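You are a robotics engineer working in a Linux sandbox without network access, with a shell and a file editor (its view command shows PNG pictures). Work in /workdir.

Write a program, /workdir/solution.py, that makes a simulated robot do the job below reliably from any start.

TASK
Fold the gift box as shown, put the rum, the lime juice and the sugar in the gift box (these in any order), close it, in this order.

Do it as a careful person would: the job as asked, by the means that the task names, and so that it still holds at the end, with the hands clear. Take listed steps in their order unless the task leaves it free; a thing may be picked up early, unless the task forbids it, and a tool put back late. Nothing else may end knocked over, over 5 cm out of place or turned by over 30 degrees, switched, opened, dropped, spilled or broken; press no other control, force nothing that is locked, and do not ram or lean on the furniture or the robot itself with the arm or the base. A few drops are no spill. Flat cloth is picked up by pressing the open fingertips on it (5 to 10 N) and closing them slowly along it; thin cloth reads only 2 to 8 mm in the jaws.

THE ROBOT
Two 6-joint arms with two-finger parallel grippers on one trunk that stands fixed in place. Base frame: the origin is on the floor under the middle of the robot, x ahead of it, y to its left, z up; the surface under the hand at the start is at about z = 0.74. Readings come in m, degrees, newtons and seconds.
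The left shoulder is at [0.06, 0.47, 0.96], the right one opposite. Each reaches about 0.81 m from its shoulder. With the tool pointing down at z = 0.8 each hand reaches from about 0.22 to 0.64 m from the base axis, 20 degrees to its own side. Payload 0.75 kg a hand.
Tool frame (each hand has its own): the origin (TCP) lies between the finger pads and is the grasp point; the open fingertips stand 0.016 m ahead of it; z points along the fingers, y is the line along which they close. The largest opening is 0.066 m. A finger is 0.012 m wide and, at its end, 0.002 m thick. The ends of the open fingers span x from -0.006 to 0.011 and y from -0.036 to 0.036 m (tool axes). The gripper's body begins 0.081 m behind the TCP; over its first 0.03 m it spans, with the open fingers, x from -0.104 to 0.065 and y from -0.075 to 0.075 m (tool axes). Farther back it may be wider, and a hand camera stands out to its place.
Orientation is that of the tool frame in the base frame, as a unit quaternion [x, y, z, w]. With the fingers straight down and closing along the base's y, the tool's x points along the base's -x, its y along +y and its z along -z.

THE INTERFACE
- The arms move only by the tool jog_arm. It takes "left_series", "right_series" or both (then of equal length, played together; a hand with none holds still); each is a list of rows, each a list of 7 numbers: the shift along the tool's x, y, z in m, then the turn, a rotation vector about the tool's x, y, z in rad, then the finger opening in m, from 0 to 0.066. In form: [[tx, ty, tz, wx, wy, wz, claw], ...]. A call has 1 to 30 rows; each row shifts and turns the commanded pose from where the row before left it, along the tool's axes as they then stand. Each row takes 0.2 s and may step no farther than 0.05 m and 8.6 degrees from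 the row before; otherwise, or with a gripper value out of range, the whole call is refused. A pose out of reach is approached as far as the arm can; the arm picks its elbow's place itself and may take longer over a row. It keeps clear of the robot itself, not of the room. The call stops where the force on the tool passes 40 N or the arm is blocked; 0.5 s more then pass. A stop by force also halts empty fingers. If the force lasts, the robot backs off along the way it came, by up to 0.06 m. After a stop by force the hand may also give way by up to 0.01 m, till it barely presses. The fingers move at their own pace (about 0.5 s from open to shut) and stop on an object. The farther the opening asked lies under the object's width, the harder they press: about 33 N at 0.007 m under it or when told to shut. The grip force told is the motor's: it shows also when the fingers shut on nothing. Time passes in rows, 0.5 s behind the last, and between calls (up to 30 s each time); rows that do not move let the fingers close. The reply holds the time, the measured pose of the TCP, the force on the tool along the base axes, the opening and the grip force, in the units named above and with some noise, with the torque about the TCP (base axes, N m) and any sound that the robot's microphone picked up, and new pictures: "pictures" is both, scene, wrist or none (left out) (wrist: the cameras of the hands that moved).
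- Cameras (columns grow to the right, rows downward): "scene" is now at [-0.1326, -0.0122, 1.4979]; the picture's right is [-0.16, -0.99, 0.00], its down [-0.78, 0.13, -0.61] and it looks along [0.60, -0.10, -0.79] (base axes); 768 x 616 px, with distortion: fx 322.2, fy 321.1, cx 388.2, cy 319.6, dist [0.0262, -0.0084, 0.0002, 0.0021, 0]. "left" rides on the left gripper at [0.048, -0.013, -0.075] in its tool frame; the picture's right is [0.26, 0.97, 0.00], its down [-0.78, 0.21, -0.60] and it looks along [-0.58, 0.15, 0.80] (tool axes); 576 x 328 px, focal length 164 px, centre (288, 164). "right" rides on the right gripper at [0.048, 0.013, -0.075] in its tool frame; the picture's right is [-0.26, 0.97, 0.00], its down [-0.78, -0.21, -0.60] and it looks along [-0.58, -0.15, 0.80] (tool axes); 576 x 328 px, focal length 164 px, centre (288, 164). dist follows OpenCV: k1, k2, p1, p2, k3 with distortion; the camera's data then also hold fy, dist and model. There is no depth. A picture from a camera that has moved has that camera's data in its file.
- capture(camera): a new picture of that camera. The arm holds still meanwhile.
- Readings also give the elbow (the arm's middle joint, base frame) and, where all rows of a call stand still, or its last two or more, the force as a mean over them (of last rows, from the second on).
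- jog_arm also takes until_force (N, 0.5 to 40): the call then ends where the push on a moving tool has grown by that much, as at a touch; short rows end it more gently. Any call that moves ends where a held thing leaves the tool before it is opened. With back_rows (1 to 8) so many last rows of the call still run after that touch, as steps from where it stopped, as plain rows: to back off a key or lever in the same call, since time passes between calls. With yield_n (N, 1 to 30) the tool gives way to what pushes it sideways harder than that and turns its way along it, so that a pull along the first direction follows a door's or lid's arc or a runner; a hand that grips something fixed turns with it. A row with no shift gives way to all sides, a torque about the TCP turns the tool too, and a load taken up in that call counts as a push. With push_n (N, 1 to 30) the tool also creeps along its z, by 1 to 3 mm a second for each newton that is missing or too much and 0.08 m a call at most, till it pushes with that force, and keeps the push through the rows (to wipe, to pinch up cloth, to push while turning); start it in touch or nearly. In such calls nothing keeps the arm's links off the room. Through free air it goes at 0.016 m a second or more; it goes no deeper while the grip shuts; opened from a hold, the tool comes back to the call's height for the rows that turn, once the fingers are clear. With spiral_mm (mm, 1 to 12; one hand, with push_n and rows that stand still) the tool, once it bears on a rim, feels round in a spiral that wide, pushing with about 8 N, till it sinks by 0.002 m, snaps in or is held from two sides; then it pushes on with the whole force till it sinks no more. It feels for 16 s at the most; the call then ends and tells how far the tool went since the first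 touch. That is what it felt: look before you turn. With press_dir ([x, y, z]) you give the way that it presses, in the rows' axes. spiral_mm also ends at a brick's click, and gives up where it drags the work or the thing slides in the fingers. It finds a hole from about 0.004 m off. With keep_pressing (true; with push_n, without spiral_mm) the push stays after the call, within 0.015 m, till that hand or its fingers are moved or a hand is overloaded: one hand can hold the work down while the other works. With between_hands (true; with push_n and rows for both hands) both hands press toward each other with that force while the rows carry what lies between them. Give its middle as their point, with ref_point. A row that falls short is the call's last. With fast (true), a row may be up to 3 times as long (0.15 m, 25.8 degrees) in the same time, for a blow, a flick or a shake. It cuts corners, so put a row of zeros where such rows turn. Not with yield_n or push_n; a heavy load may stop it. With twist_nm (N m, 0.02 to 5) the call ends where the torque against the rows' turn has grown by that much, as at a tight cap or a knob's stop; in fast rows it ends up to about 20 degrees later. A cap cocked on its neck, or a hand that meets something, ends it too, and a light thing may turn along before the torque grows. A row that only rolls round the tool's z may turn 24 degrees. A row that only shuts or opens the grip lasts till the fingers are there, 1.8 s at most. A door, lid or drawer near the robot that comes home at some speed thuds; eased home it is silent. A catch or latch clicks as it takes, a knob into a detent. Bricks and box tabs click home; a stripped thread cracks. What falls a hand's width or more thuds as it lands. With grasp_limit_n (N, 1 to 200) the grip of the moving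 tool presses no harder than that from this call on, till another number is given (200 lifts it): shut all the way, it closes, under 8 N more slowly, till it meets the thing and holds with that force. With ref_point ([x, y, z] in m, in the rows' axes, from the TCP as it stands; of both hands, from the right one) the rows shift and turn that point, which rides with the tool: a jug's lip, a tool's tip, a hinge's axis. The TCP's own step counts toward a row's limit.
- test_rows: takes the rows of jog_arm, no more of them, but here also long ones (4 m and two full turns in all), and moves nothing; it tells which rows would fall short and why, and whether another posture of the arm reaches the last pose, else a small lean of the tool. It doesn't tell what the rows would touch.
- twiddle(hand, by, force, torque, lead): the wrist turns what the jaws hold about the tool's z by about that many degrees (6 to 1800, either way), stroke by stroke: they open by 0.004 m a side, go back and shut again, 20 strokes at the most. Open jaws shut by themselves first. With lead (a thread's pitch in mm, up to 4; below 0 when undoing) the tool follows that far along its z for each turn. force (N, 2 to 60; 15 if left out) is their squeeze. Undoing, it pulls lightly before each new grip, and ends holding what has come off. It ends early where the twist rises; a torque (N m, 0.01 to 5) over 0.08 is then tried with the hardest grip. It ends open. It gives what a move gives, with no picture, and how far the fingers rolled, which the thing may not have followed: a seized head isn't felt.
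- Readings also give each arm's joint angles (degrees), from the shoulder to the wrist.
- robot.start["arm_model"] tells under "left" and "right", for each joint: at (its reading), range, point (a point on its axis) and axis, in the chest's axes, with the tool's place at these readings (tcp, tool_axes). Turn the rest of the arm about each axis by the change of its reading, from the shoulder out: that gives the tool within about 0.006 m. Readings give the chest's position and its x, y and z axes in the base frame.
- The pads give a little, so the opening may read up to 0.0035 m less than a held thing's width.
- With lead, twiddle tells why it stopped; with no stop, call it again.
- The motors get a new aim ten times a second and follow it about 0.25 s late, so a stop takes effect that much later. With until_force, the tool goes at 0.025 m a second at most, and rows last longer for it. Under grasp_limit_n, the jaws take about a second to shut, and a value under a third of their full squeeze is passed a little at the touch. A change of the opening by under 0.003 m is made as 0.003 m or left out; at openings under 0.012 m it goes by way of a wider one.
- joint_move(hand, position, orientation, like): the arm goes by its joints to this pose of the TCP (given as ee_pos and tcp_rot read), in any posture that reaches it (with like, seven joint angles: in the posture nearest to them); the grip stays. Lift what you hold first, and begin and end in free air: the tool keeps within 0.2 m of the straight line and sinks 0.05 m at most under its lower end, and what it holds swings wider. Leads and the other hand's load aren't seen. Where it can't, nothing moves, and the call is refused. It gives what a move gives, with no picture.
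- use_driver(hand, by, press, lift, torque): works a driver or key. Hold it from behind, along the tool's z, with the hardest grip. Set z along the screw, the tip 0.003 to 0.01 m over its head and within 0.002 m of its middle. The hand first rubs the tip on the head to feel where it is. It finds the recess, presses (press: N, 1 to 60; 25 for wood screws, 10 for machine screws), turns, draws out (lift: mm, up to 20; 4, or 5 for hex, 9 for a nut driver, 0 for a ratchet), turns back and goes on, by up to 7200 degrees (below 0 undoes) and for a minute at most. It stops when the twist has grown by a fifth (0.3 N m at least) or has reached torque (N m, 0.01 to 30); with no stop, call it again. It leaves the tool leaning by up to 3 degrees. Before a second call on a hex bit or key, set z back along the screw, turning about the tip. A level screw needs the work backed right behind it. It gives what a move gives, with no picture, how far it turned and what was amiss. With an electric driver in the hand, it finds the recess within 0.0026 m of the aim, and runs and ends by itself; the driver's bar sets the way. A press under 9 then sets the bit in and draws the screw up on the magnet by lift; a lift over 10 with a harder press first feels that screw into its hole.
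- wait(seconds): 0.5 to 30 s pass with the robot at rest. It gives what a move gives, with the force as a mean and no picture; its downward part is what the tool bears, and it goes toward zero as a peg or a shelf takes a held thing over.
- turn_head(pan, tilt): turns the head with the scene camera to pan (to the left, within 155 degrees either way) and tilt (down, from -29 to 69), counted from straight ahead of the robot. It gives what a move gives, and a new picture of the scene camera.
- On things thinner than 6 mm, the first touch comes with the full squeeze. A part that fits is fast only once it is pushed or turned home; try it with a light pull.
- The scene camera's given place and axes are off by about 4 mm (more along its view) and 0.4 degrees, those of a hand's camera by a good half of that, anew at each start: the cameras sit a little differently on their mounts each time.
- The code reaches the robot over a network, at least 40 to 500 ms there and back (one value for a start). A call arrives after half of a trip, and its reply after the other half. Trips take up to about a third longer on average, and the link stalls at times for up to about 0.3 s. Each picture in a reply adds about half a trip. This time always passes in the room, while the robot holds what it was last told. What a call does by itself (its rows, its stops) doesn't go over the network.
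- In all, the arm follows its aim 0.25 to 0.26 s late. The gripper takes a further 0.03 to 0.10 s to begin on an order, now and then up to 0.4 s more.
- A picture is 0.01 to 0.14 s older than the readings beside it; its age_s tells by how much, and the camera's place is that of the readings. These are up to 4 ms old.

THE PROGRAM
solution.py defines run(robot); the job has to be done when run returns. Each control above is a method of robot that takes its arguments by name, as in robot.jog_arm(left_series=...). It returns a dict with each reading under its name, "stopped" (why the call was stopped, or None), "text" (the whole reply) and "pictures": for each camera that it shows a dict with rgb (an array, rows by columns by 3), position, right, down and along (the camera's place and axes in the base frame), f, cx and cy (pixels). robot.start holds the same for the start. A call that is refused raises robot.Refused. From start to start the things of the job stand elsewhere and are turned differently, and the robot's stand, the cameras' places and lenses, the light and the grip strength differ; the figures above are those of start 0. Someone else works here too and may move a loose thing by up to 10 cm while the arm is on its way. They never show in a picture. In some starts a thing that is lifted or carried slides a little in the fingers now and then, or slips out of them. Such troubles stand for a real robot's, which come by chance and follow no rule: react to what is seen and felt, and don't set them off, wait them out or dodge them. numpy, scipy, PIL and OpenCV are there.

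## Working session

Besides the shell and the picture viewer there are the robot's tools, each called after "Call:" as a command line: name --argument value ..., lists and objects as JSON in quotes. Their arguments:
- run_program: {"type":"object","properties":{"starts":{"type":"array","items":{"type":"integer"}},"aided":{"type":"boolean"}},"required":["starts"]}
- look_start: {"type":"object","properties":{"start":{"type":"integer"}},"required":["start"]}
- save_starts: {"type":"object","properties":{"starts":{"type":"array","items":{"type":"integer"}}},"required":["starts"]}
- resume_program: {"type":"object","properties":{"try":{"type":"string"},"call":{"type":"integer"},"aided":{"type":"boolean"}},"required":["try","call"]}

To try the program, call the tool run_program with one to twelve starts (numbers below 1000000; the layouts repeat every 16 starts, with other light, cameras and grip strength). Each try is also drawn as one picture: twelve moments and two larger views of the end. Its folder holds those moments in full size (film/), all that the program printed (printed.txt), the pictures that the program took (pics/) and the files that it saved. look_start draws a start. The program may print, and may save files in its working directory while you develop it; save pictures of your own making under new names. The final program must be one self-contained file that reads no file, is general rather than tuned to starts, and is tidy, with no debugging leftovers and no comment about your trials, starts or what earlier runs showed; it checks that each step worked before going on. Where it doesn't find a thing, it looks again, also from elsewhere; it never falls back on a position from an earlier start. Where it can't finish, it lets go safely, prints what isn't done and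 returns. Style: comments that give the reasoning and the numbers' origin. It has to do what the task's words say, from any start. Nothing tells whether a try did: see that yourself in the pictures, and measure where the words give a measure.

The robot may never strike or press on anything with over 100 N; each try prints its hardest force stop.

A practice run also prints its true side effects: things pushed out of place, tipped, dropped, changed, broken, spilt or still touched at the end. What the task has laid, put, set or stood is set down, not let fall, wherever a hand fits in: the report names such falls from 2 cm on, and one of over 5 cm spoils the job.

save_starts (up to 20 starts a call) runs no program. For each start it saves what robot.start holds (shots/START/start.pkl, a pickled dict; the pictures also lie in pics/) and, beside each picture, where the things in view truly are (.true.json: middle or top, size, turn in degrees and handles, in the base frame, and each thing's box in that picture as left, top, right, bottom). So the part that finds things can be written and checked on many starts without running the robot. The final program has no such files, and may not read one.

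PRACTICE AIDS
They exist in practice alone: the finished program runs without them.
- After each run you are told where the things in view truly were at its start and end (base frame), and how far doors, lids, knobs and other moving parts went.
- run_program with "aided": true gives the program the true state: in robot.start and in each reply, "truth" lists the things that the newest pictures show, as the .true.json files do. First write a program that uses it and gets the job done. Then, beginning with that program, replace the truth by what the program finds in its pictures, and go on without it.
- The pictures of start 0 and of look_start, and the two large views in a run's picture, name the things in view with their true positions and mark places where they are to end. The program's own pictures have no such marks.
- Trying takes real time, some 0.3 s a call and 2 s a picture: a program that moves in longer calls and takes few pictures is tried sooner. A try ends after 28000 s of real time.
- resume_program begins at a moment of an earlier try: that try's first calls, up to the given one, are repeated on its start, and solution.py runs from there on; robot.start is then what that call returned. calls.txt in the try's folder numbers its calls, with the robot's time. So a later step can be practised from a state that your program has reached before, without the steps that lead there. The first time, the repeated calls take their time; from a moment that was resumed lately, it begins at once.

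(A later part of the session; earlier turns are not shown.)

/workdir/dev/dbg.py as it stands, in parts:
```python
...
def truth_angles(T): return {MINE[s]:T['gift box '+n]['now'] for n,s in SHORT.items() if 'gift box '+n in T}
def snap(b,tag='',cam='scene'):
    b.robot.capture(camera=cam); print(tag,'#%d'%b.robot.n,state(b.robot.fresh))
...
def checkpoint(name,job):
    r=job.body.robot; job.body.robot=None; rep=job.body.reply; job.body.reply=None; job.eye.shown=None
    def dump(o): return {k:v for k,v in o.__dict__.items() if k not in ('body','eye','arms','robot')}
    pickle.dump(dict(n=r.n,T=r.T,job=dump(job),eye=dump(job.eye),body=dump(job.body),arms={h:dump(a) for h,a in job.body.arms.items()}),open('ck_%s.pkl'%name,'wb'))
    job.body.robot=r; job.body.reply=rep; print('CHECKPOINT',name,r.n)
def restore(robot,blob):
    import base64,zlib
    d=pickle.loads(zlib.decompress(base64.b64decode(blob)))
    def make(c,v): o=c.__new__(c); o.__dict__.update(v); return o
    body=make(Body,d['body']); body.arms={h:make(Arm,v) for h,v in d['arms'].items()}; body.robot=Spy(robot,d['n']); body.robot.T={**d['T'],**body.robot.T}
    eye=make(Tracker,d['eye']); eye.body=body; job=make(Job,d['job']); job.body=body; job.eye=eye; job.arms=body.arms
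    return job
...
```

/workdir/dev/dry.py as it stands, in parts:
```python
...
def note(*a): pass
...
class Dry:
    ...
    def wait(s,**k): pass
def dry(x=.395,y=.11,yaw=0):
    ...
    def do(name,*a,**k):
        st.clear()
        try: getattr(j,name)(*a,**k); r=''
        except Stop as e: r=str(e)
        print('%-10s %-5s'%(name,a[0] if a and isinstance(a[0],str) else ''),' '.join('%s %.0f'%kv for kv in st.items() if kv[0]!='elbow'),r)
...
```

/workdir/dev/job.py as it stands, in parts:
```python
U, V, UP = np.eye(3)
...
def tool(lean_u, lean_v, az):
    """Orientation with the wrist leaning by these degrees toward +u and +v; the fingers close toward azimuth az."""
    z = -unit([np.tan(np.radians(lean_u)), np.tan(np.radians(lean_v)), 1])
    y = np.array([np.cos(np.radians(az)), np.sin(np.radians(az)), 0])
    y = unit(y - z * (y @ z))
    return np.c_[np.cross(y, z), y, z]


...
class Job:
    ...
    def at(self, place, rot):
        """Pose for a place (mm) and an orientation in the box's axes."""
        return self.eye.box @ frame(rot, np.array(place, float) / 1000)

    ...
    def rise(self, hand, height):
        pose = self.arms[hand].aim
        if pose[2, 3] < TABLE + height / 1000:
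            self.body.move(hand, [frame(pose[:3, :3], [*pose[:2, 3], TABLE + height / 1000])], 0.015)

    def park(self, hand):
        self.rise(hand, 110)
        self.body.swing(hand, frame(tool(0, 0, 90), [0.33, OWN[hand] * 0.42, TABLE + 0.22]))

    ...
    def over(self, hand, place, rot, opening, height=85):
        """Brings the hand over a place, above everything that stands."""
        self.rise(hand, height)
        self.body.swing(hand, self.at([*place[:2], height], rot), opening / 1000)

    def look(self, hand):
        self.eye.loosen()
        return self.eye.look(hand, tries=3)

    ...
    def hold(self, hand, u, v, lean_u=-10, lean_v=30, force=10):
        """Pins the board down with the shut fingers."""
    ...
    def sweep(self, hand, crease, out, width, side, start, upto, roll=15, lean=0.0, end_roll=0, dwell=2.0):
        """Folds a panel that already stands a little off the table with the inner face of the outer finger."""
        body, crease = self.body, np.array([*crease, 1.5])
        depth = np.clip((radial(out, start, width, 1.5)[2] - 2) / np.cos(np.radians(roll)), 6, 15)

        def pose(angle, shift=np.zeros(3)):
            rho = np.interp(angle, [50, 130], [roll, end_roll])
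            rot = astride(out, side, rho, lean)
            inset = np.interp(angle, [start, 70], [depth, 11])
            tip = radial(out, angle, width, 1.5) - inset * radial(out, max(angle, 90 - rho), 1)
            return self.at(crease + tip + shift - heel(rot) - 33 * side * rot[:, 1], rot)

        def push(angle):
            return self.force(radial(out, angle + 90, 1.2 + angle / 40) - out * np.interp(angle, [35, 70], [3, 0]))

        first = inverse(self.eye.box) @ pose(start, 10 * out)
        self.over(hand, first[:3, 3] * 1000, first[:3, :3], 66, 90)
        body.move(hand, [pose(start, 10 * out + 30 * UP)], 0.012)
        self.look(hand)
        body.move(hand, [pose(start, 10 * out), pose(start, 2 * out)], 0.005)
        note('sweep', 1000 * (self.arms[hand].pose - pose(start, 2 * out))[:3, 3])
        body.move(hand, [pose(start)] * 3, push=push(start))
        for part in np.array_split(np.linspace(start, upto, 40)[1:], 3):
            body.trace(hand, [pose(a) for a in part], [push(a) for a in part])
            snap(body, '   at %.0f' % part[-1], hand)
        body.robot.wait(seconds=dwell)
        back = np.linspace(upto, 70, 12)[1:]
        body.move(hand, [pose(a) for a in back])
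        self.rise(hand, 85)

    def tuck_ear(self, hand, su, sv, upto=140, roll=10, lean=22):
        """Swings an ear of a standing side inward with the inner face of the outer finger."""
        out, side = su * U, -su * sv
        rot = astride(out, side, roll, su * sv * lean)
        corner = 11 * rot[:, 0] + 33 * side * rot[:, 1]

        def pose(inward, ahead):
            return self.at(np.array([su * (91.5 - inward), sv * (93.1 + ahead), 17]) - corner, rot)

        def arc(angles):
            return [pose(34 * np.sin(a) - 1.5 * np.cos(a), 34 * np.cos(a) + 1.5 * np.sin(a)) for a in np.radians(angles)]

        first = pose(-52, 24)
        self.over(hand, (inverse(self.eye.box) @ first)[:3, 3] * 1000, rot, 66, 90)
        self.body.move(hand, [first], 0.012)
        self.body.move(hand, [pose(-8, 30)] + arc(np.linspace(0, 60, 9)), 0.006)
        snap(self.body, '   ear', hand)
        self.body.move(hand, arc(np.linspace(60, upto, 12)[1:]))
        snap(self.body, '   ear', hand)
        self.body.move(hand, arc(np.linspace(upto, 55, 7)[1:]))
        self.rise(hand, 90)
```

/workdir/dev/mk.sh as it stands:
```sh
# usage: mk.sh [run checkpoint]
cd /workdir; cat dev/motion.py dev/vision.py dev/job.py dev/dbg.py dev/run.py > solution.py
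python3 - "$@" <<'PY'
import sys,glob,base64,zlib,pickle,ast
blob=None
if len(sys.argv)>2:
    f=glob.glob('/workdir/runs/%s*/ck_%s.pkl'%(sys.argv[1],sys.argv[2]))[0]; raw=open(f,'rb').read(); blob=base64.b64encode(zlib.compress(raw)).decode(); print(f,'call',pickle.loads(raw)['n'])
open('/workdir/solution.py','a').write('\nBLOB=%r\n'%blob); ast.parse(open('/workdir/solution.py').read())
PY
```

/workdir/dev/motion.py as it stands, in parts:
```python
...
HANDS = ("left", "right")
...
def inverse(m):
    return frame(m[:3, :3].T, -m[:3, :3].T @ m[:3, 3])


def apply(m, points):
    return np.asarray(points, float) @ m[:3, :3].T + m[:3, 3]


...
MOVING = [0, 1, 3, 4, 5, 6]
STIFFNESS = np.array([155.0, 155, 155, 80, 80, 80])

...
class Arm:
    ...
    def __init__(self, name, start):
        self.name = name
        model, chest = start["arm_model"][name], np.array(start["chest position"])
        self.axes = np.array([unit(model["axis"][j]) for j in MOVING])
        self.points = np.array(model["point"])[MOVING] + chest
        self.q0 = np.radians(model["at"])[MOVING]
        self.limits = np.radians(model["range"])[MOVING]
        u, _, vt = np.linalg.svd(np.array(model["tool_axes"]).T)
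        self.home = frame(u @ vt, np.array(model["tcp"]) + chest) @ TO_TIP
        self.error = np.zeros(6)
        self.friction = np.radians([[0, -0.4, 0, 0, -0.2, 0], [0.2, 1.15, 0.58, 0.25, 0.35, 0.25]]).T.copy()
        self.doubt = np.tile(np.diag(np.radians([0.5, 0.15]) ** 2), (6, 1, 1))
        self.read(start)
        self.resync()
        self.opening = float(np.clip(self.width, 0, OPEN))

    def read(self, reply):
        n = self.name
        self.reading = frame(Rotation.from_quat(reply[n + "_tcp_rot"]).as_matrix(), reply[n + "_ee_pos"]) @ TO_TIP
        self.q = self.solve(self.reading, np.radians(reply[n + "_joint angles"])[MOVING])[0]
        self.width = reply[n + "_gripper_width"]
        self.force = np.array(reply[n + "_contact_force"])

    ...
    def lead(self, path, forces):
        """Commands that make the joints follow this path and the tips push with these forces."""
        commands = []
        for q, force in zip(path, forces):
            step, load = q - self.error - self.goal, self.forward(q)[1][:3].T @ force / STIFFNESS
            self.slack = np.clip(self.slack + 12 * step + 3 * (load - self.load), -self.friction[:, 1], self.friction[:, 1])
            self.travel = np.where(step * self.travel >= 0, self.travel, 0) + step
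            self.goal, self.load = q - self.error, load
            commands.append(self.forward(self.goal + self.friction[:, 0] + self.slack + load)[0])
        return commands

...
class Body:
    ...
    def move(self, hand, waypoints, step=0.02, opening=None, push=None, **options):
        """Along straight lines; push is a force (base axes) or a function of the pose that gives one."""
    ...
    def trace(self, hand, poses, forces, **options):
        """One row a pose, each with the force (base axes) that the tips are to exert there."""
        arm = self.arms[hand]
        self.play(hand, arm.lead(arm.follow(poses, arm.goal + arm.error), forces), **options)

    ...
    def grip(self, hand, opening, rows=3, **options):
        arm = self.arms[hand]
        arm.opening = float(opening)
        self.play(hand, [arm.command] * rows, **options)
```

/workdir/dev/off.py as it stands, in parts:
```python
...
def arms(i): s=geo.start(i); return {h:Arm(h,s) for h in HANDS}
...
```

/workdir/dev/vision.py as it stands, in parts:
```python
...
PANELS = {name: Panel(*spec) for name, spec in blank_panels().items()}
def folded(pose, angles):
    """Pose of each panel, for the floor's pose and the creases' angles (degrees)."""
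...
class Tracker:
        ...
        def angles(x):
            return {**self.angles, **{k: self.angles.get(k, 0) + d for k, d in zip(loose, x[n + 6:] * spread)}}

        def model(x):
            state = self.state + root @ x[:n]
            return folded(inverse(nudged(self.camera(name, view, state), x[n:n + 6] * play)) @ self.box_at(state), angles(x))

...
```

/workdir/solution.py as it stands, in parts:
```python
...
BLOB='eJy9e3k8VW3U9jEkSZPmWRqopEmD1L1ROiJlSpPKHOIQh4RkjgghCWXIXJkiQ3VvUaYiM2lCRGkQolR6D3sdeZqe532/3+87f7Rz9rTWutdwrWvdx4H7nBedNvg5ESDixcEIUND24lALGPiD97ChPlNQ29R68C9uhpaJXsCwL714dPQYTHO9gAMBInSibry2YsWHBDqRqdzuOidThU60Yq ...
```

View /tmp/a.png

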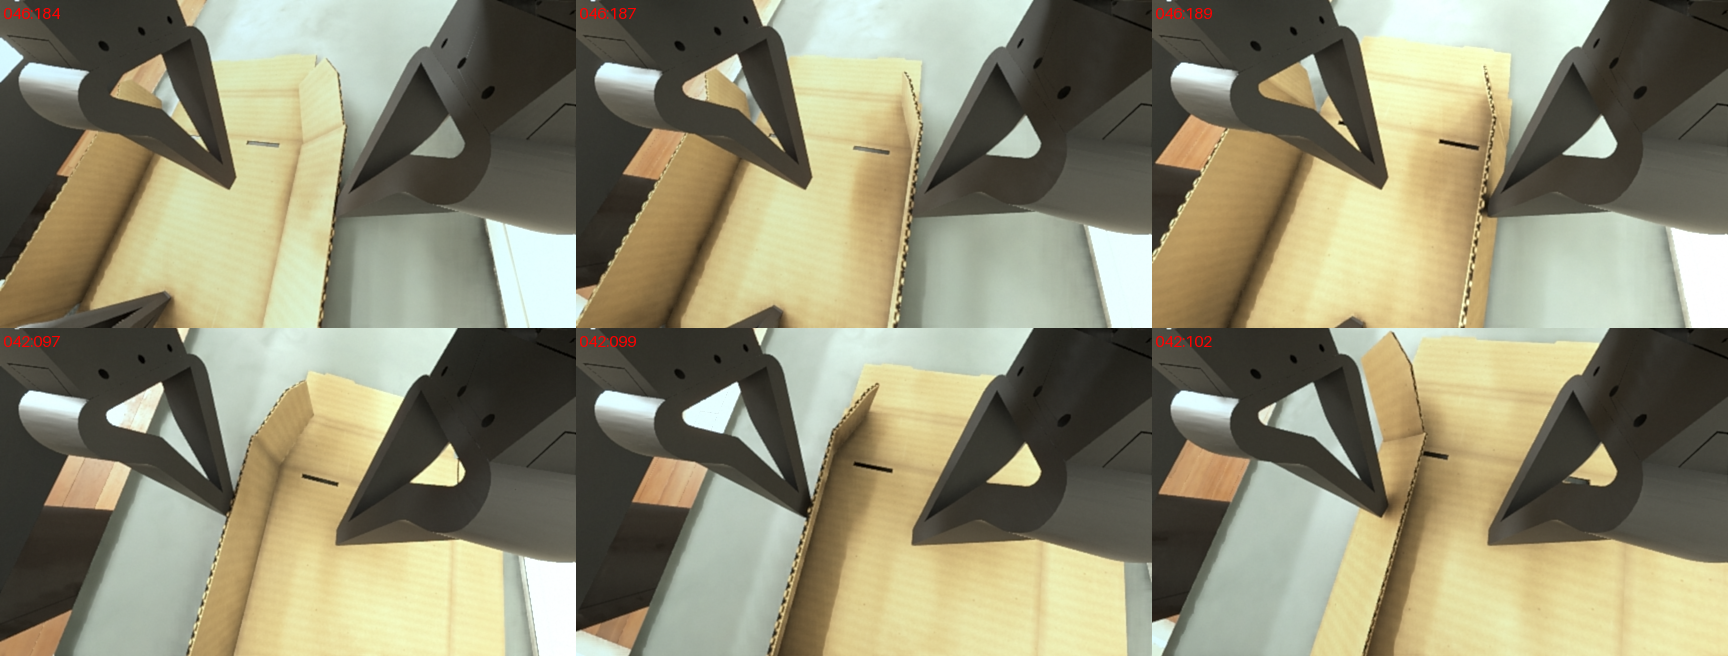

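View /workdir/start0/pics/000_scene.png

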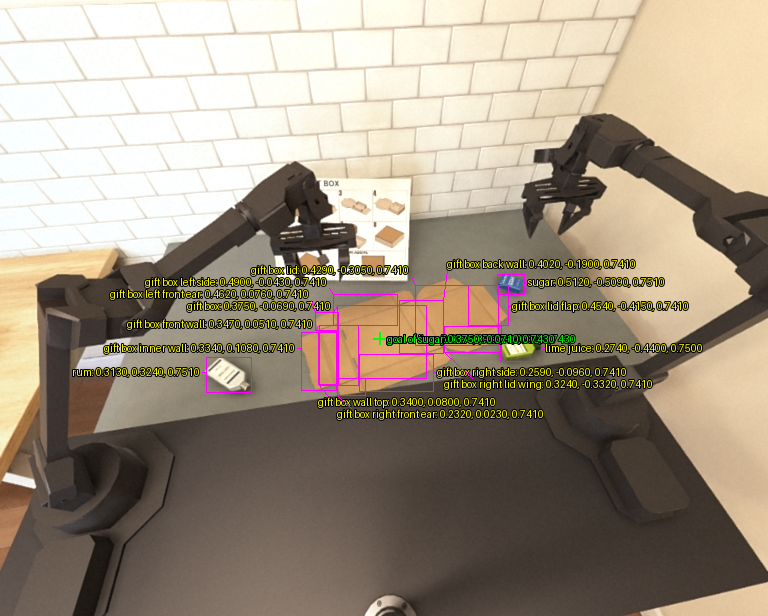

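```bash
cd /workdir; python3 - <<'E'
s=open('dev/job.py').read()
s=s.replace("        body.robot.wait(seconds=dwell)\n","        for _ in range(int(np.ceil(dwell / 30))):\n            body.robot.wait(seconds=min(dwell, 30))\n")
s=s.replace("""        for part in np.array_split(np.linspace(start, upto, 40)[1:], 3):
            body.trace(hand, [pose(a) for a in part], [push(a) for a in part])
            snap(body, '   at %.0f' % part[-1], hand)
""","""        for part in np.array_split(np.arange(start, upto + 1, 3)[1:], 2):
            body.trace(hand, [pose(a) for a in part], [push(a) for a in part])
            snap(body, '   at %.0f' % part[-1], hand)
""")
open('dev/job.py','w').write(s)
E
cat > dev/run.py <<'E'
def run(robot):
    j=restore(robot,BLOB); b=j.body
    try:
        j.hold('right',-10,-60)
        for dwell in (0.5,30,90,240):
            j.sweep('left',[91.5,50],U,53.2,-1,truth_angles(b.robot.T)['far side'],115,roll=10,lean=20,dwell=dwell)
            snap(b,'dwell %s'%dwell)
    except Stop as e: print(e); j.rise('left',60)
    snap(b)
E
sh dev/mk.sh 043 slid
```

```text
/workdir/runs/043_start9/ck_slid.pkl call 98
```

Call:
resume_program --try "043_start9" --call 98 --aided true

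```text
start 9: the program ran to its end; ended at 669 s after 69 calls; force stops 0; side effects: kit box is still touched; picture: runs/047_start9/film.png
truly, at the start (base frame, m): gift box middle [0.406, 0.096, 0.741], turned 180.0 degrees; rum middle [0.667, 0.404, 0.751], turned 123.0 degrees; gift box inside top [0.405, 0.094, 0.743], turned 180.0 degrees; lime juice middle [0.609, -0.444, 0.75], turned 69.0 degrees; sugar middle [0.325, -0.393, 0.751], turned -136.0 degrees; gift box front wall middle [0.406, 0.219, 0.741], turned to -0.0 degrees (shut 90.0, open 0.0); gift box wall top middle [0.407, 0.249, 0.741], turned to -0.0 degrees (shut 90.0, open 0.0); gift box right front ear middle [0.288, 0.219, 0.741], turned to -0.0 degrees (shut 90.0, open 0.0); gift box inner wall middle [0.407, 0.278, 0.741], turned to -0.0 degrees (shut 90.0, open 0.0); gift box right side middle [0.287, 0.097, 0.741], turned to 0.0 degrees (shut 90.0, open 0.0); gift box left front ear middle [0.524, 0.217, 0.741], turned to -0.0 degrees (shut 90.0, open 0.0); gift box right lid wing middle [0.296, -0.148, 0.741], turned to 0.0 degrees (shut 90.0, open 0.0); gift box left side middle [0.524, 0.095, 0.741], turned to 0.0 degrees (shut 90.0, open 0.0); gift box lid middle [0.404, -0.145, 0.741], turned to 0.0 degrees (shut 90.0, open 0.0); gift box right back ear middle [0.287, -0.026, 0.741], turned to 0.0 degrees (shut 90.0, open 0.0); gift box back wall middle [0.405, -0.027, 0.741], turned to -0.0 degrees (shut 90.0, open 0.0)
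truly, at the end (base frame, m): gift box middle [0.364, 0.098, 0.741], turned -175.0 degrees; rum middle [0.667, 0.404, 0.751], turned 123.0 degrees; gift box inside top [0.364, 0.097, 0.743], turned -175.0 degrees; lime juice middle [0.609, -0.444, 0.75], turned 69.0 degrees; sugar middle [0.325, -0.393, 0.751], turned -136.0 degrees; gift box back wall middle [0.376, -0.024, 0.742], turned to 0.2 degrees (shut 90.0, open 0.0); gift box right side middle [0.272, 0.09, 0.768], turned to 87.4 degrees (shut 90.0, open 0.0); gift box left side middle [0.482, 0.109, 0.742], turned to 0.1 degrees (shut 90.0, open 0.0); gift box right back ear middle [0.265, -0.028, 0.767], turned to -36.3 degrees (shut 90.0, open 0.0); gift box left front ear middle [0.47, 0.231, 0.742], turned to 0.1 degrees (shut 90.0, open 0.0); gift box left back ear middle [0.493, -0.013, 0.742], turned to 0.7 degrees (shut 90.0, open 0.0); gift box front wall middle [0.353, 0.221, 0.742], turned to 0.0 degrees (shut 90.0, open 0.0); gift box wall top middle [0.35, 0.251, 0.742], turned to 0.3 degrees (shut 90.0, open 0.0); gift box lid middle [0.387, -0.142, 0.742], turned to -0.2 degrees (shut 90.0, open 0.0); gift box inner wall middle [0.347, 0.28, 0.742], turned to 0.1 degrees (shut 90.0, open 0.0); gift box right lid wing middle [0.279, -0.155, 0.742], turned to 0.0 degrees (shut 90.0, open 0.0)
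truly, parts that move: gift box front wall turns from 90 (shut) to 0 (open) degrees: -0 at the start, -0 to 0.2 on the way, 0 at the end; gift box wall top turns from 90 (shut) to 0 (open) degrees: -0 at the start, -0 to 0.5 on the way, 0.3 at the end; gift box right front ear turns from 90 (shut) to 0 (open) degrees: -0 at the start, -36.8 to -0 on the way, -36.3 at the end; gift box inner wall turns from 90 (shut) to 0 (open) degrees: -0 at the start, -0 to 0.2 on the way, 0.1 at the end; gift box right side turns from 90 (shut) to 0 (open) degrees: 0 at the start, 0 to 87.8 on the way, 87.4 at the end; gift box left front ear turns from 90 (shut) to 0 (open) degrees: -0 at the start, -0 to 0.3 on the way, 0.1 at the end; gift box right lid wing turns from 90 (shut) to 0 (open) degrees: 0 at the start, 0 to 0.1 on the way, 0 at the end; gift box left side turns from 90 (shut) to 0 (open) degrees: 0 at the start, 0 to 0.2 on the way, 0.1 at the end
   hold [-1.1 -0.1 -1.9] [ 7.   8.3 18.5]
   sweep [4.1 0.4 4.1]
   at 57 #109 box [0.374, 0.098, 0.741] 180.0 t0 fBE1 nBE-37 nS88
   at 114 #111 box [0.374, 0.097, 0.741] 180.0 t0 nFE-37 fBE1 nBE-37 nS88
dwell 0.5 #115 box [0.374, 0.097, 0.741] 180.0 t0 fBE1 nBE-37 nS88
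   look ('left', 89, 120, 1.8, True) err [1.2 3.9] 0.5
   sweep [ 5.2 -0.2  4.3]
   at 57 #123 box [0.37, 0.098, 0.741] -178.0 t0 fBE1 nBE-37 nS88
   at 114 #125 box [0.37, 0.098, 0.741] -178.0 t0 nFE-37 fBE1 nBE-37 nS88
dwell 30 #129 box [0.37, 0.098, 0.741] -178.0 t0 fBE1 nBE-37 nS88
   look ('left', 90, 121, 2.0, True) err [0.8 3.7] 0.4
   sweep [ 4.1 -0.5  4.5]
   at 57 #137 box [0.366, 0.099, 0.741] -176.0 t0 fBE1 nBE-37 nS88
   at 114 #139 box [0.366, 0.099, 0.741] -176.0 t0 nFE-37 fBE1 nBE-37 nS88
dwell 90 #145 box [0.366, 0.099, 0.741] -176.0 t0 fBE1 nBE-37 nS88
   sweep [5.1 0.7 4.6]
   at 57 #153 box [0.363, 0.1, 0.741] -175.0 t0 fBE1 nBE-37 nS88
   at 114 #155 box [0.363, 0.1, 0.741] -175.0 t0 nFE-37 fBE1 nBE-37 nS88
dwell 240 #166 box [0.364, 0.098, 0.741] -175.0 t0 fBE1 nBE-36 nS87
 #167 box [0.364, 0.098, 0.741] -175.0 t0 fBE1 nBE-36 nS87
```

```bash
cd /workdir; cat > dev/run.py <<'E'
def run(robot):
    j=restore(robot,BLOB); b=j.body
    try:
        j.hold('right',-10,-60)
        for dwell in (0.5,30,90,240,600):
            j.sweep('left',[91.5,50],U,53.2,-1,truth_angles(b.robot.T)['far side'],100,roll=10,lean=20,dwell=dwell)
            snap(b,'dwell %s'%dwell)
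        for i in range(3):
            b.robot.wait(seconds=30); snap(b,'free')
    except Stop as e: print(e); j.rise('left',60)
E
sed -i 's/        back = np.linspace(upto, 70, 12)\[1:\]/        snap(body, "   end", hand)\n        back = np.linspace(upto, 45, 12)[1:]/' dev/job.py
sh dev/mk.sh 046 side
```

```text
/workdir/runs/046_start9/ck_side.pkl call 135
```

Call:
resume_program --try "046_start9" --call 135 --aided true

```text
start 9: the program ran to its end; ended at 1451 s after 114 calls; force stops 0; side effects: kit box is still touched; picture: runs/048_start9/film.png
truly, at the start (base frame, m): gift box middle [0.406, 0.096, 0.741], turned 180.0 degrees; rum middle [0.667, 0.404, 0.751], turned 123.0 degrees; gift box inside top [0.405, 0.094, 0.743], turned 180.0 degrees; lime juice middle [0.609, -0.444, 0.75], turned 69.0 degrees; sugar middle [0.325, -0.393, 0.751], turned -136.0 degrees; gift box front wall middle [0.406, 0.219, 0.741], turned to -0.0 degrees (shut 90.0, open 0.0); gift box wall top middle [0.407, 0.249, 0.741], turned to -0.0 degrees (shut 90.0, open 0.0); gift box right front ear middle [0.288, 0.219, 0.741], turned to -0.0 degrees (shut 90.0, open 0.0); gift box inner wall middle [0.407, 0.278, 0.741], turned to -0.0 degrees (shut 90.0, open 0.0); gift box right side middle [0.287, 0.097, 0.741], turned to 0.0 degrees (shut 90.0, open 0.0); gift box left front ear middle [0.524, 0.217, 0.741], turned to -0.0 degrees (shut 90.0, open 0.0); gift box right lid wing middle [0.296, -0.148, 0.741], turned to 0.0 degrees (shut 90.0, open 0.0); gift box left side middle [0.524, 0.095, 0.741], turned to 0.0 degrees (shut 90.0, open 0.0); gift box lid middle [0.404, -0.145, 0.741], turned to 0.0 degrees (shut 90.0, open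 0.0); gift box right back ear middle [0.287, -0.026, 0.741], turned to 0.0 degrees (shut 90.0, open 0.0); gift box back wall middle [0.405, -0.027, 0.741], turned to -0.0 degrees (shut 90.0, open 0.0)
truly, at the end (base frame, m): gift box middle [0.354, 0.093, 0.741], turned -173.0 degrees; rum middle [0.667, 0.404, 0.751], turned 123.0 degrees; gift box inside top [0.354, 0.091, 0.743], turned -173.0 degrees; lime juice middle [0.609, -0.444, 0.75], turned 69.0 degrees; sugar middle [0.325, -0.393, 0.751], turned -136.0 degrees; gift box back wall middle [0.368, -0.03, 0.742], turned to 0.2 degrees (shut 90.0, open 0.0); gift box left side middle [0.459, 0.105, 0.764], turned to 57.3 degrees (shut 90.0, open 0.0); gift box left back ear middle [0.473, -0.016, 0.764], turned to 0.3 degrees (shut 90.0, open 0.0); gift box left front ear middle [0.438, 0.225, 0.768], turned to 14.6 degrees (shut 90.0, open 0.0); gift box right side middle [0.261, 0.082, 0.768], turned to 86.6 degrees (shut 90.0, open 0.0); gift box right back ear middle [0.258, -0.036, 0.767], turned to -35.7 degrees (shut 90.0, open 0.0); gift box front wall middle [0.339, 0.215, 0.741], turned to -0.0 degrees (shut 90.0, open 0.0); gift box lid middle [0.382, -0.147, 0.742], turned to -0.2 degrees (shut 90.0, open 0.0); gift box wall top middle [0.336, 0.245, 0.742], turned to 0.1 degrees (shut 90.0, open 0.0); gift box inner wall middle [0.332, 0.274, 0.742], turned to -0.0 degrees (shut 90.0, open 0.0); gift box right lid wing middle [0.275, -0.163, 0.742], turned to -0.0 degrees (shut 90.0, open 0.0)
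truly, parts that move: gift box front wall turns from 90 (shut) to 0 (open) degrees: -0 at the start, -0.7 to 0.1 on the way, -0 at the end; gift box wall top turns from 90 (shut) to 0 (open) degrees: -0 at the start, -0 to 0.5 on the way, 0.1 at the end; gift box right front ear turns from 90 (shut) to 0 (open) degrees: -0 at the start, -36.8 to -0 on the way, -35.6 at the end; gift box inner wall turns from 90 (shut) to 0 (open) degrees: -0 at the start, -0 to 0.2 on the way, -0 at the end; gift box right side turns from 90 (shut) to 0 (open) degrees: 0 at the start, 0 to 87.8 on the way, 86.6 at the end; gift box left front ear turns from 90 (shut) to 0 (open) degrees: -0 at the start, -0 to 43.2 on the way, 14.6 at the end; gift box right lid wing turns from 90 (shut) to 0 (open) degrees: 0 at the start, 0 to 0 on the way, -0 at the end; gift box left side turns from 90 (shut) to 0 (open) degrees: 0 at the start, -0.1 to 98.4 on the way, 57.3 at the end
   hold [-1.  -0.3 -1.9] [ 8.1 12.  17.1]
   look ('left', 79, 111, 3.6, True) err [2.8 3.3] 0.1
   sweep [ 0.5 -0.3 -0.4]
   at 52 #148 box [0.361, 0.095, 0.741] -178.0 t0 fFE18 fBE1 nBE-37 fS45 nS87
   at 100 #150 box [0.361, 0.095, 0.741] -178.0 t0 fFE18 nFE-36 fBE1 nBE-37 fS92 nS87
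   end #152 box [0.361, 0.095, 0.741] -178.0 t0 fFE18 nFE-36 fBE1 nBE-37 fS93 nS87
dwell 0.5 #155 box [0.361, 0.095, 0.741] -178.0 t0 fFE18 fBE1 nBE-37 fS49 nS87
   sweep [-0.8  0.1 -0.2]
   at 76 #163 box [0.361, 0.094, 0.741] -178.0 t0 fFE18 nFE-36 fBE1 nBE-37 fS78 nS87
   at 100 #165 box [0.36, 0.094, 0.742] -177.0 t0 FW-1 fFE18 nFE-36 fBE1 nBE-37 fS98 nS87
   end #167 box [0.358, 0.094, 0.742] -177.0 t0 fFE16 nFE-36 fBE1 nBE-37 fS97 nS87
dwell 30 #170 box [0.358, 0.094, 0.741] -177.0 t0 fFE16 fBE1 nBE-37 fS57 nS87
   look ('left', 105, 139, 1.2, True) err [3.4 3. ] 0.8
   sweep [-0.2  0.   0. ]
   at 78 #178 box [0.358, 0.094, 0.741] -177.0 t0 fFE16 nFE-36 fBE1 nBE-37 fS80 nS87
   at 99 #180 box [0.358, 0.094, 0.742] -177.0 t0 fFE16 nFE-36 fBE1 nBE-37 fS98 nS87
   end #184 box [0.356, 0.094, 0.741] -176.0 t0 fFE14 nFE-36 fBE1 nBE-37 fS97 nS87
dwell 90 #187 box [0.356, 0.094, 0.741] -176.0 t0 fFE14 fBE1 nBE-37 fS57 nS87
   look ('left', 96, 140, 1.1, True) err [3.7 2.4] 0.5
   sweep [-0.   0.3  0.2]
   at 78 #195 box [0.356, 0.094, 0.741] -176.0 t0 fFE14 nFE-36 fBE1 nBE-36 fS80 nS87
   at 99 #197 box [0.356, 0.094, 0.742] -176.0 t0 fFE14 nFE-36 fBE1 nBE-36 fS98 nS87
   end #206 box [0.355, 0.094, 0.741] -175.0 t0 fFE14 nFE-36 fBE1 nBE-36 fS97 nS87
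dwell 240 #209 box [0.355, 0.094, 0.741] -175.0 t0 fFE14 fBE1 nBE-36 fS57 nS87
   look ('left', 93, 142, 1.0, True) err [3.5 2. ] 0.6
   sweep [-0.5 -0.8  1.7]
   at 78 #217 box [0.355, 0.094, 0.741] -175.0 t0 fFE14 nFE-36 fBE1 nBE-36 fS80 nS87
   at 99 #219 box [0.355, 0.094, 0.742] -175.0 t0 fFE14 nFE-36 fBE1 nBE-36 fS98 nS87
   end #240 box [0.353, 0.093, 0.741] -173.0 t0 fFE14 nFE-36 nBE-36 fS96 nS87
dwell 600 #243 box [0.353, 0.093, 0.741] -173.0 t0 fFE14 nBE-36 fS57 nS87
free #245 box [0.354, 0.093, 0.741] -173.0 t0 fFE14 nBE-36 fS57 nS87
free #247 box [0.354, 0.093, 0.741] -173.0 t0 fFE14 nBE-36 fS57 nS87
free #249 box [0.354, 0.093, 0.741] -173.0 t0 fFE15 nBE-36 fS57 nS87
```

```bash
cd /workdir; cat dev/dry.py; cat dev/replay.py; for r in 02 03; do for f in runs/${r}*/printed.txt; do echo $f $(grep -c . $f) $(grep -o 'IW[0-9]*\|FL[0-9]*\|nW[0-9]*\|fW[0-9]*' $f | sort -u | tr '\n' ' '); done; done 2>/dev/null | head -30
```

```text
"""kinematic dry run: prints reach margins and clearances of each call"""
import sys,pickle,numpy as np,io,contextlib
src=''.join(open('/workdir/dev/%s.py'%n).read() for n in ('motion','vision','job'))
exec(src)
np.set_printoptions(precision=1,suppress=True,linewidth=200)
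def boxpts(x,y,z,n=4): return np.array(np.meshgrid(np.linspace(*x,n),np.linspace(*y,n),np.linspace(*z,n))).reshape(3,-1).T
HANDPTS=np.vstack([boxpts((-22,22),(-75,75),(-120,-81),6),boxpts((35,60),(-25,25),(-100,-72)),boxpts((-108,-50),(-30,30),(-135,-81)),boxpts((-28,28),(-28,28),(-230,-120),5)])/1000-[0,0,TIP]
def note(*a): pass
def snap(*a): pass
class Dry:
    def __init__(s): s.start=pickle.load(open('/workdir/shots/9/start.pkl','rb')); s.stat={}
    def wait(s,**k): pass
def dry(x=.395,y=.11,yaw=0):
    j=Job(Dry()); j.eye.place(frame(spin(UP,yaw),[x,y,0])); b=j.body; st=b.robot.stat
    def low(k,v): st[k]=min(st.get(k,9e9),v)
    def visit(hand,q):
        arm=b.arms[hand]; arm.q=q; pose=arm.forward(q)[0]; P=apply(pose,HANDPTS)
        o=b.arms['right' if hand=='left' else 'left']; O=apply(o.pose,HANDPTS)
        from scipy.spatial import cKDTree
        low('hands',1000*cKDTree(O).query(P)[0].min()); low('table',1000*(P[:,2].min()-TABLE))
        low('plate',1000*np.maximum(P[:,0]-.175,P[:,2]-.838).min()); low('-card',-1000*(P[:,0]-.58*(P[:,2]-TABLE)).max())
        low('elbow',178-np.degrees(q[2])); low('straight',np.degrees(q[2])); low('J5',abs(np.degrees(q[4]))); low('limit',np.degrees(np.minimum(q-arm.limits[:,0],arm.limits[:,1]-q).min()))
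    for h,arm in b.arms.items():
        def lead(path,forces,arm=arm,h=h):
            for q in path: visit(h,q)
            arm.goal=path[-1]; return [arm.forward(q)[0] for q in path]
        arm.lead=lead; arm.learn=lambda m:None
    def play(hand,commands,**k): b.arms[hand].command=commands[-1]; b.arms[hand].width=max(b.arms[hand].opening,0.061 if 'grasp_limit_n' in k else 0)
    b.play=play; j.eye.look=lambda *a,**k:True
    b.together=lambda paths,f:[b.trace(h,p,[f]*len(p)) for h,p in paths.items()]
    for h in HANDS: j.park(h)
    def do(name,*a,**k):
        st.clear()
        try: getattr(j,name)(*a,**k); r=''
        except Stop as e: r=str(e)
        print('%-10s %-5s'%(name,a[0] if a and isinstance(a[0],str) else ''),' '.join('%s %.0f'%kv for kv in st.items() if kv[0]!='elbow'),r)
    j.do=do
    return j
"""offline re-run of logged looks"""
import sys,glob,pickle,json,numpy as np
sys.path.insert(0,'/workdir/dev')
exec(''.join(open('/workdir/dev/%s.py'%n).read() for n in ('motion','vision','job','dbg')))
Tracker.look=_look
import geo
class Fake: pass
def looks(run):
    d=glob.glob('/workdir/runs/%s*'%run)[0]; L=pickle.load(open(d+'/looks.pkl','rb'))
    pics=sorted(glob.glob(d+'/pics/*.png')); out=[]
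    for r in L:
        best=None
        for f in pics:
            if r['name'] not in f.split('/')[-1]: continue
            p=json.load(open(f.replace('.png','.json')))
            if 'pos' in r: e=np.linalg.norm(np.array(p['position'])-r['pos'])+abs(cv2.imread(f).mean()-r['mean'])
            elif r['name']=='scene': e=0
            else: e=abs(np.linalg.norm(apply(inverse(r['arms'][r['name']][1]),p['position'])-[.048,-.013*OWN[r['name']],-.091]))
            if best is None or e<best[0]: best=(e,f)
        r['file']=best[1]; out.append(r)
    return out
def tracker(r):
    rb=Fake(); rb.start=geo.start(9); b=Body(rb)
    for h,(q,reading,w) in r['arms'].items(): b.arms[h].q=q; b.arms[h].reading=reading; b.arms[h].width=w
    t=Tracker(b); t.state=r['state'].copy(); t.cov=r['cov'].copy(); t.angles=dict(r['angles']); t.unsure=dict(r['unsure'])
    return t,View(geo.load(r['file']))
runs/020_start2/printed.txt 31
runs/021_start2/printed.txt 28
runs/022_start2/printed.txt 30
runs/023_start2/printed.txt 6
runs/024_start2/printed.txt 19
runs/025_start2/printed.txt 4
runs/026_start2/printed.txt 12
runs/027_start2/printed.txt 19
runs/028_start2/printed.txt 14
runs/029_start2/printed.txt 3
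runs/030_start8/printed.txt 14
runs/031_start0/printed.txt 17
runs/032_start7/printed.txt 24
runs/033_start7/printed.txt 22
runs/034_start7/printed.txt 23
runs/035_start7/printed.txt 27
runs/036_start0/printed.txt 0
runs/036_start5/printed.txt 0
runs/037_start9/printed.txt 5
runs/038_start9/printed.txt 24
runs/039_start9/printed.txt 9
```

```bash
cd /workdir; python3 - <<'E'
s=open('dev/job.py').read()
i=s.index("    def tuck_ear")
s=s[:i]+'''    def tuck_ear(self, hand, su, sv, side, upto=150, lean=(0, 0), radius=36, depth=12):
        """Takes an ear of a standing side by its faces and swings it inward."""
        body, wall = self.body, ("far" if su > 0 else "near") + " side"
        ear = wall[:-4] + ("front ear" if sv > 0 else "back ear")

        def pose(stand, angle, rise=0):
            panel = folded(np.eye(4), {wall: stand, ear: angle})[ear]
            spot = apply(panel, np.array([su * (143.5 - depth), sv * (93.1 + radius), 1.5]) / 1000) * 1000
            return self.at(spot + rise * UP, tool(*lean, np.degrees(np.arctan2(side * panel[1, 2], side * panel[0, 2]))))

        now = lambda: (self.eye.angles[wall], self.eye.angles[ear])
        first = inverse(self.eye.box) @ pose(*now())
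        self.over(hand, first[:3, 3] * 1000, first[:3, :3], 50, 85)
        self.look(hand)
        stand, start = now()
        body.move(hand, [pose(stand, start, 25), pose(stand, start)], 0.01, opening=0.035)
        body.grip(hand, 0, 6, grasp_limit_n=6)
        note('ear', self.arms[hand].width * 1000, 1000 * (self.arms[hand].pose - pose(stand, start))[:3, 3])
        leaning = min(stand, 80)
        body.move(hand, [pose(leaning, a) for a in np.arange(start, 50, 5)])
        snap(body, '   mid', hand)
        body.move(hand, [pose(np.interp(a, [50, 110], [leaning, min(stand, 86)]), a) for a in np.arange(50, upto + 1, 5)])
        snap(body, '   end', hand)
        body.move(hand, [pose(min(stand, 88), a) for a in np.arange(upto, 79, -5)])
        body.grip(hand, 0.025, 3, grasp_limit_n=200)
        self.rise(hand, 85)
'''
s=s.replace('        snap(body, "   end", hand)\n        back = np.linspace(upto, 45, 12)[1:]','        snap(body, "   end", hand)\n        back = np.linspace(upto, 70, 12)[1:]')
open('dev/job.py','w').write(s)
E
cat > /tmp/d.py <<'E'
import sys; sys.path.insert(0,'/workdir/dev')
from dry import *
for pos in ((.36,.094,2),(.36,.06,0)):
  print(pos)
  for su in (1,-1):
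    for sv,hand,other in ((1,'left','right'),(-1,'right','left')):
      for side in (1,-1):
        j=dry(*pos); j.eye.angles={n:(88 if 'side' in n else -37 if 'ear' in n else 0) for n in PANELS}
        j.hold(other,0,-sv*125)
        print(su,sv,side,end=' '); j.do('tuck_ear',hand,su,sv,side)
E
python3 /tmp/d.py
```

```text
(0.36, 0.094, 2)
1 1 1 tuck_ear   left  hands 188 table 129 plate 177 -card -477 straight 84 J5 57 limit 32 the left hand can't reach [0.4 0.2 0.8]
1 1 -1 tuck_ear   left  hands 118 table 125 plate 173 -card -472 straight 84 J5 52 limit 31 
1 -1 1 tuck_ear   right  the right hand can't reach [ 0.5 -0.   0.8]
1 -1 -1 tuck_ear   right  the right hand can't reach [ 0.5 -0.   0.8]
-1 1 1 tuck_ear   left  hands 133 table 125 plate 27 -card -281 straight 121 J5 36 limit 49 the left hand can't reach [0.3 0.2 0.8]
-1 1 -1 tuck_ear   left   the left hand can't reach [0.2 0.2 0.8]
-1 -1 1 tuck_ear   right hands 180 table 129 plate 40 -card -282 straight 85 J5 56 limit 7 the right hand can't reach [ 0.2 -0.   0.8]
-1 -1 -1 tuck_ear   right hands 133 table 125 plate 27 -card -314 straight 79 J5 55 limit 29 the right hand can't reach [0.3 0.  0.8]
(0.36, 0.06, 0)
1 1 1 tuck_ear   left  hands 188 table 129 plate 182 -card -484 straight 76 J5 60 limit 28 the left hand can't reach [0.4 0.2 0.8]
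1 1 -1 tuck_ear   left  hands 118 table 125 plate 179 -card -475 straight 75 J5 56 limit 27 
1 -1 1 tuck_ear   right hands 118 table 125 plate 179 -card -475 straight 24 J5 71 limit 1 
1 -1 -1 tuck_ear   right hands 188 table 129 plate 207 -card -484 straight 40 J5 74 limit 10 the right hand can't reach [ 0.4 -0.1  0.8]
-1 1 1 tuck_ear   left  hands 133 table 125 plate 27 -card -286 straight 115 J5 39 limit 49 the left hand can't reach [0.3 0.1 0.8]
-1 1 -1 tuck_ear   left   the left hand can't reach [0.2 0.2 0.8]
-1 -1 1 tuck_ear   right hands 180 table 129 plate 40 -card -276 straight 94 J5 52 limit 8 the right hand can't reach [ 0.2 -0.1  0.8]
-1 -1 -1 tuck_ear   right hands 133 table 125 plate 27 -card -307 straight 88 J5 51 limit 34 the right hand can't reach [ 0.3 -0.   0.8]
```

```bash
cd /workdir; python3 - <<'E'
s=open('dev/motion.py').read()
s=s.replace("""        self.limits = np.radians(model["range"])[MOVING]
""","""        self.limits = np.radians(model["range"])[MOVING]
        self.limits[5] += [-SPARE_ROLL, SPARE_ROLL]
""")
s=s.replace("""STIFFNESS =""","""SPARE_ROLL = np.radians(25)
STIFFNESS =""")
s=s.replace("""        for q, force in zip(path, forces):
            step, load""","""        for q, force in zip(path, forces):
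            q = np.r_[q[:5], np.clip(q[5], -MAX_ROLL, MAX_ROLL)]
            step, load""")
s=s.replace("SPARE_ROLL = np.radians(25)","MAX_ROLL, SPARE_ROLL = np.radians([170, 22])")
open('dev/motion.py','w').write(s)
E
cat > /tmp/d.py <<'E'
import sys; sys.path.insert(0,'/workdir/dev')
from dry import *
for pos in ((.36,.094,2),(.36,.06,0),(.35,.06,-8)):
  print(pos)
  for su,sv,side,lean in ((1,1,-1,(0,0)),(1,-1,1,(-5,-6)),(-1,1,1,(0,0)),(-1,1,-1,(0,0)),(-1,-1,1,(0,0)),(-1,-1,-1,(0,0))):
        hand,other=HANDS[::sv]
        j=dry(*pos); j.eye.angles={n:(88 if 'side' in n else -37 if 'ear' in n else 0) for n in PANELS}
        j.hold(other,0,-sv*125)
        print(su,sv,side,end=' '); j.do('tuck_ear',hand,su,sv,side,145,lean)
  j=dry(*pos); j.do('pinch','left',[112,93.1,0],V,58.4,-1,8,32,lean=2)
  j.do('hold','right',-10,-60)
  j.do('sweep','left',[91.5,125],U,52,-1,0,30,roll=10,lean=20)
  j.do('sweep','left',[91.5,60],U,53.2,-1,10,168,roll=10,lean=20)
E
python3 /tmp/d.py
```

```text
(0.36, 0.094, 2)
1 1 -1 tuck_ear   left  hands 118 table 125 plate 173 -card -472 straight 84 J5 52 limit 31 
1 -1 1 tuck_ear   right hands 124 table 119 plate 172 -card -465 straight 27 J5 63 limit 3 
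-1 1 1 tuck_ear   left  hands 111 table 125 plate 27 -card -287 straight 111 J5 36 limit 18 
-1 1 -1 tuck_ear   left  hands 68 table 125 plate 36 -card -330 straight 111 J5 36 limit 12 
-1 -1 1 tuck_ear   right hands 68 table 125 plate 36 -card -336 straight 61 J5 55 limit 4 
-1 -1 -1 tuck_ear   right hands 111 table 125 plate 27 -card -314 straight 61 J5 55 limit 20 
pinch      left  hands 427 table 65 plate 170 -card -478 straight 63 J5 47 limit 16 
hold       right hands 82 table 48 plate 110 -card -406 straight 85 J5 22 limit 24 
sweep      left  hands 73 table 50 plate 181 -card -521 straight 71 J5 50 limit 26 
sweep      left  hands 71 table 59 plate 124 -card -519 straight 74 J5 31 limit 22 
(0.36, 0.06, 0)
1 1 -1 tuck_ear   left  hands 118 table 125 plate 179 -card -475 straight 76 J5 56 limit 27 
1 -1 1 tuck_ear   right hands 124 table 119 plate 169 -card -461 straight 51 J5 57 limit 15 
-1 1 1 tuck_ear   left  hands 111 table 125 plate 27 -card -290 straight 104 J5 39 limit 19 
-1 1 -1 tuck_ear   left  hands 68 table 125 plate 36 -card -333 straight 104 J5 39 limit 12 
-1 -1 1 tuck_ear   right hands 68 table 125 plate 36 -card -333 straight 73 J5 51 limit 3 
-1 -1 -1 tuck_ear   right hands 111 table 125 plate 27 -card -307 straight 73 J5 51 limit 26 
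pinch      left  hands 392 table 65 plate 175 -card -480 straight 50 J5 51 limit 10 
hold       right hands 82 table 48 plate 107 -card -402 straight 94 J5 17 limit 28 
sweep      left  hands 73 table 50 plate 184 -card -527 straight 60 J5 52 limit 22 
sweep      left  hands 71 table 59 plate 128 -card -523 straight 65 J5 33 limit 18 
(0.35, 0.06, -8)
1 1 -1 tuck_ear   left  hands 118 table 125 plate 181 -card -477 straight 71 J5 57 limit 24 
1 -1 1 tuck_ear   right hands 124 table 119 plate 144 -card -435 straight 61 J5 52 limit 19 
-1 1 1 tuck_ear   left  hands 111 table 125 plate 27 -card -294 straight 106 J5 38 limit 10 
-1 1 -1 tuck_ear   left  hands 68 table 125 plate 36 -card -337 straight 106 J5 38 limit 22 
-1 -1 1 tuck_ear   right hands 180 table 129 plate 40 -card -276 straight 92 J5 53 limit 37 the right hand can't reach [ 0.2 -0.1  0.8]
-1 -1 -1 tuck_ear   right hands 111 table 125 plate 27 -card -303 straight 72 J5 52 limit 25 
pinch      left  hands 379 table 65 plate 175 -card -486 straight 48 J5 53 limit 8 
hold       right hands 82 table 48 plate 83 -card -372 straight 98 J5 12 limit 30 
sweep      left  hands 73 table 50 plate 180 -card -539 straight 57 J5 57 limit 18 
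sweep      left  hands 71 table 59 plate 128 -card -526 straight 57 J5 37 limit 14 
```

```bash
cd /workdir; cat > dev/run.py <<'E'
def run(robot):
    j=restore(robot,BLOB); b=j.body
    for a in j.arms.values(): a.limits[5]=np.radians([-192,192])
    try:
        j.hold('right',-10,-60)
        j.sweep('left',[91.5,50],U,53.2,-1,truth_angles(b.robot.T)['far side'],168,roll=10,lean=20,dwell=1)
        snap(b); checkpoint('side2',j)
        j.hold('right',0,-125)
        for su in (1,-1):
            j.tuck_ear('left',su,1,-su,145); snap(b)
        j.rise('right',90); j.park('right')
        checkpoint('front',j)
        j.hold('left',0,125)
        for su in (1,-1):
            j.tuck_ear('right',su,-1,su,145,(-5,-6) if su>0 else (0,0)); snap(b)
        checkpoint('ears',j)
    except Stop as e: print(e); j.rise('left',60)
    snap(b)
E
sh dev/mk.sh 046 side
```

```text
/workdir/runs/046_start9/ck_side.pkl call 135
```

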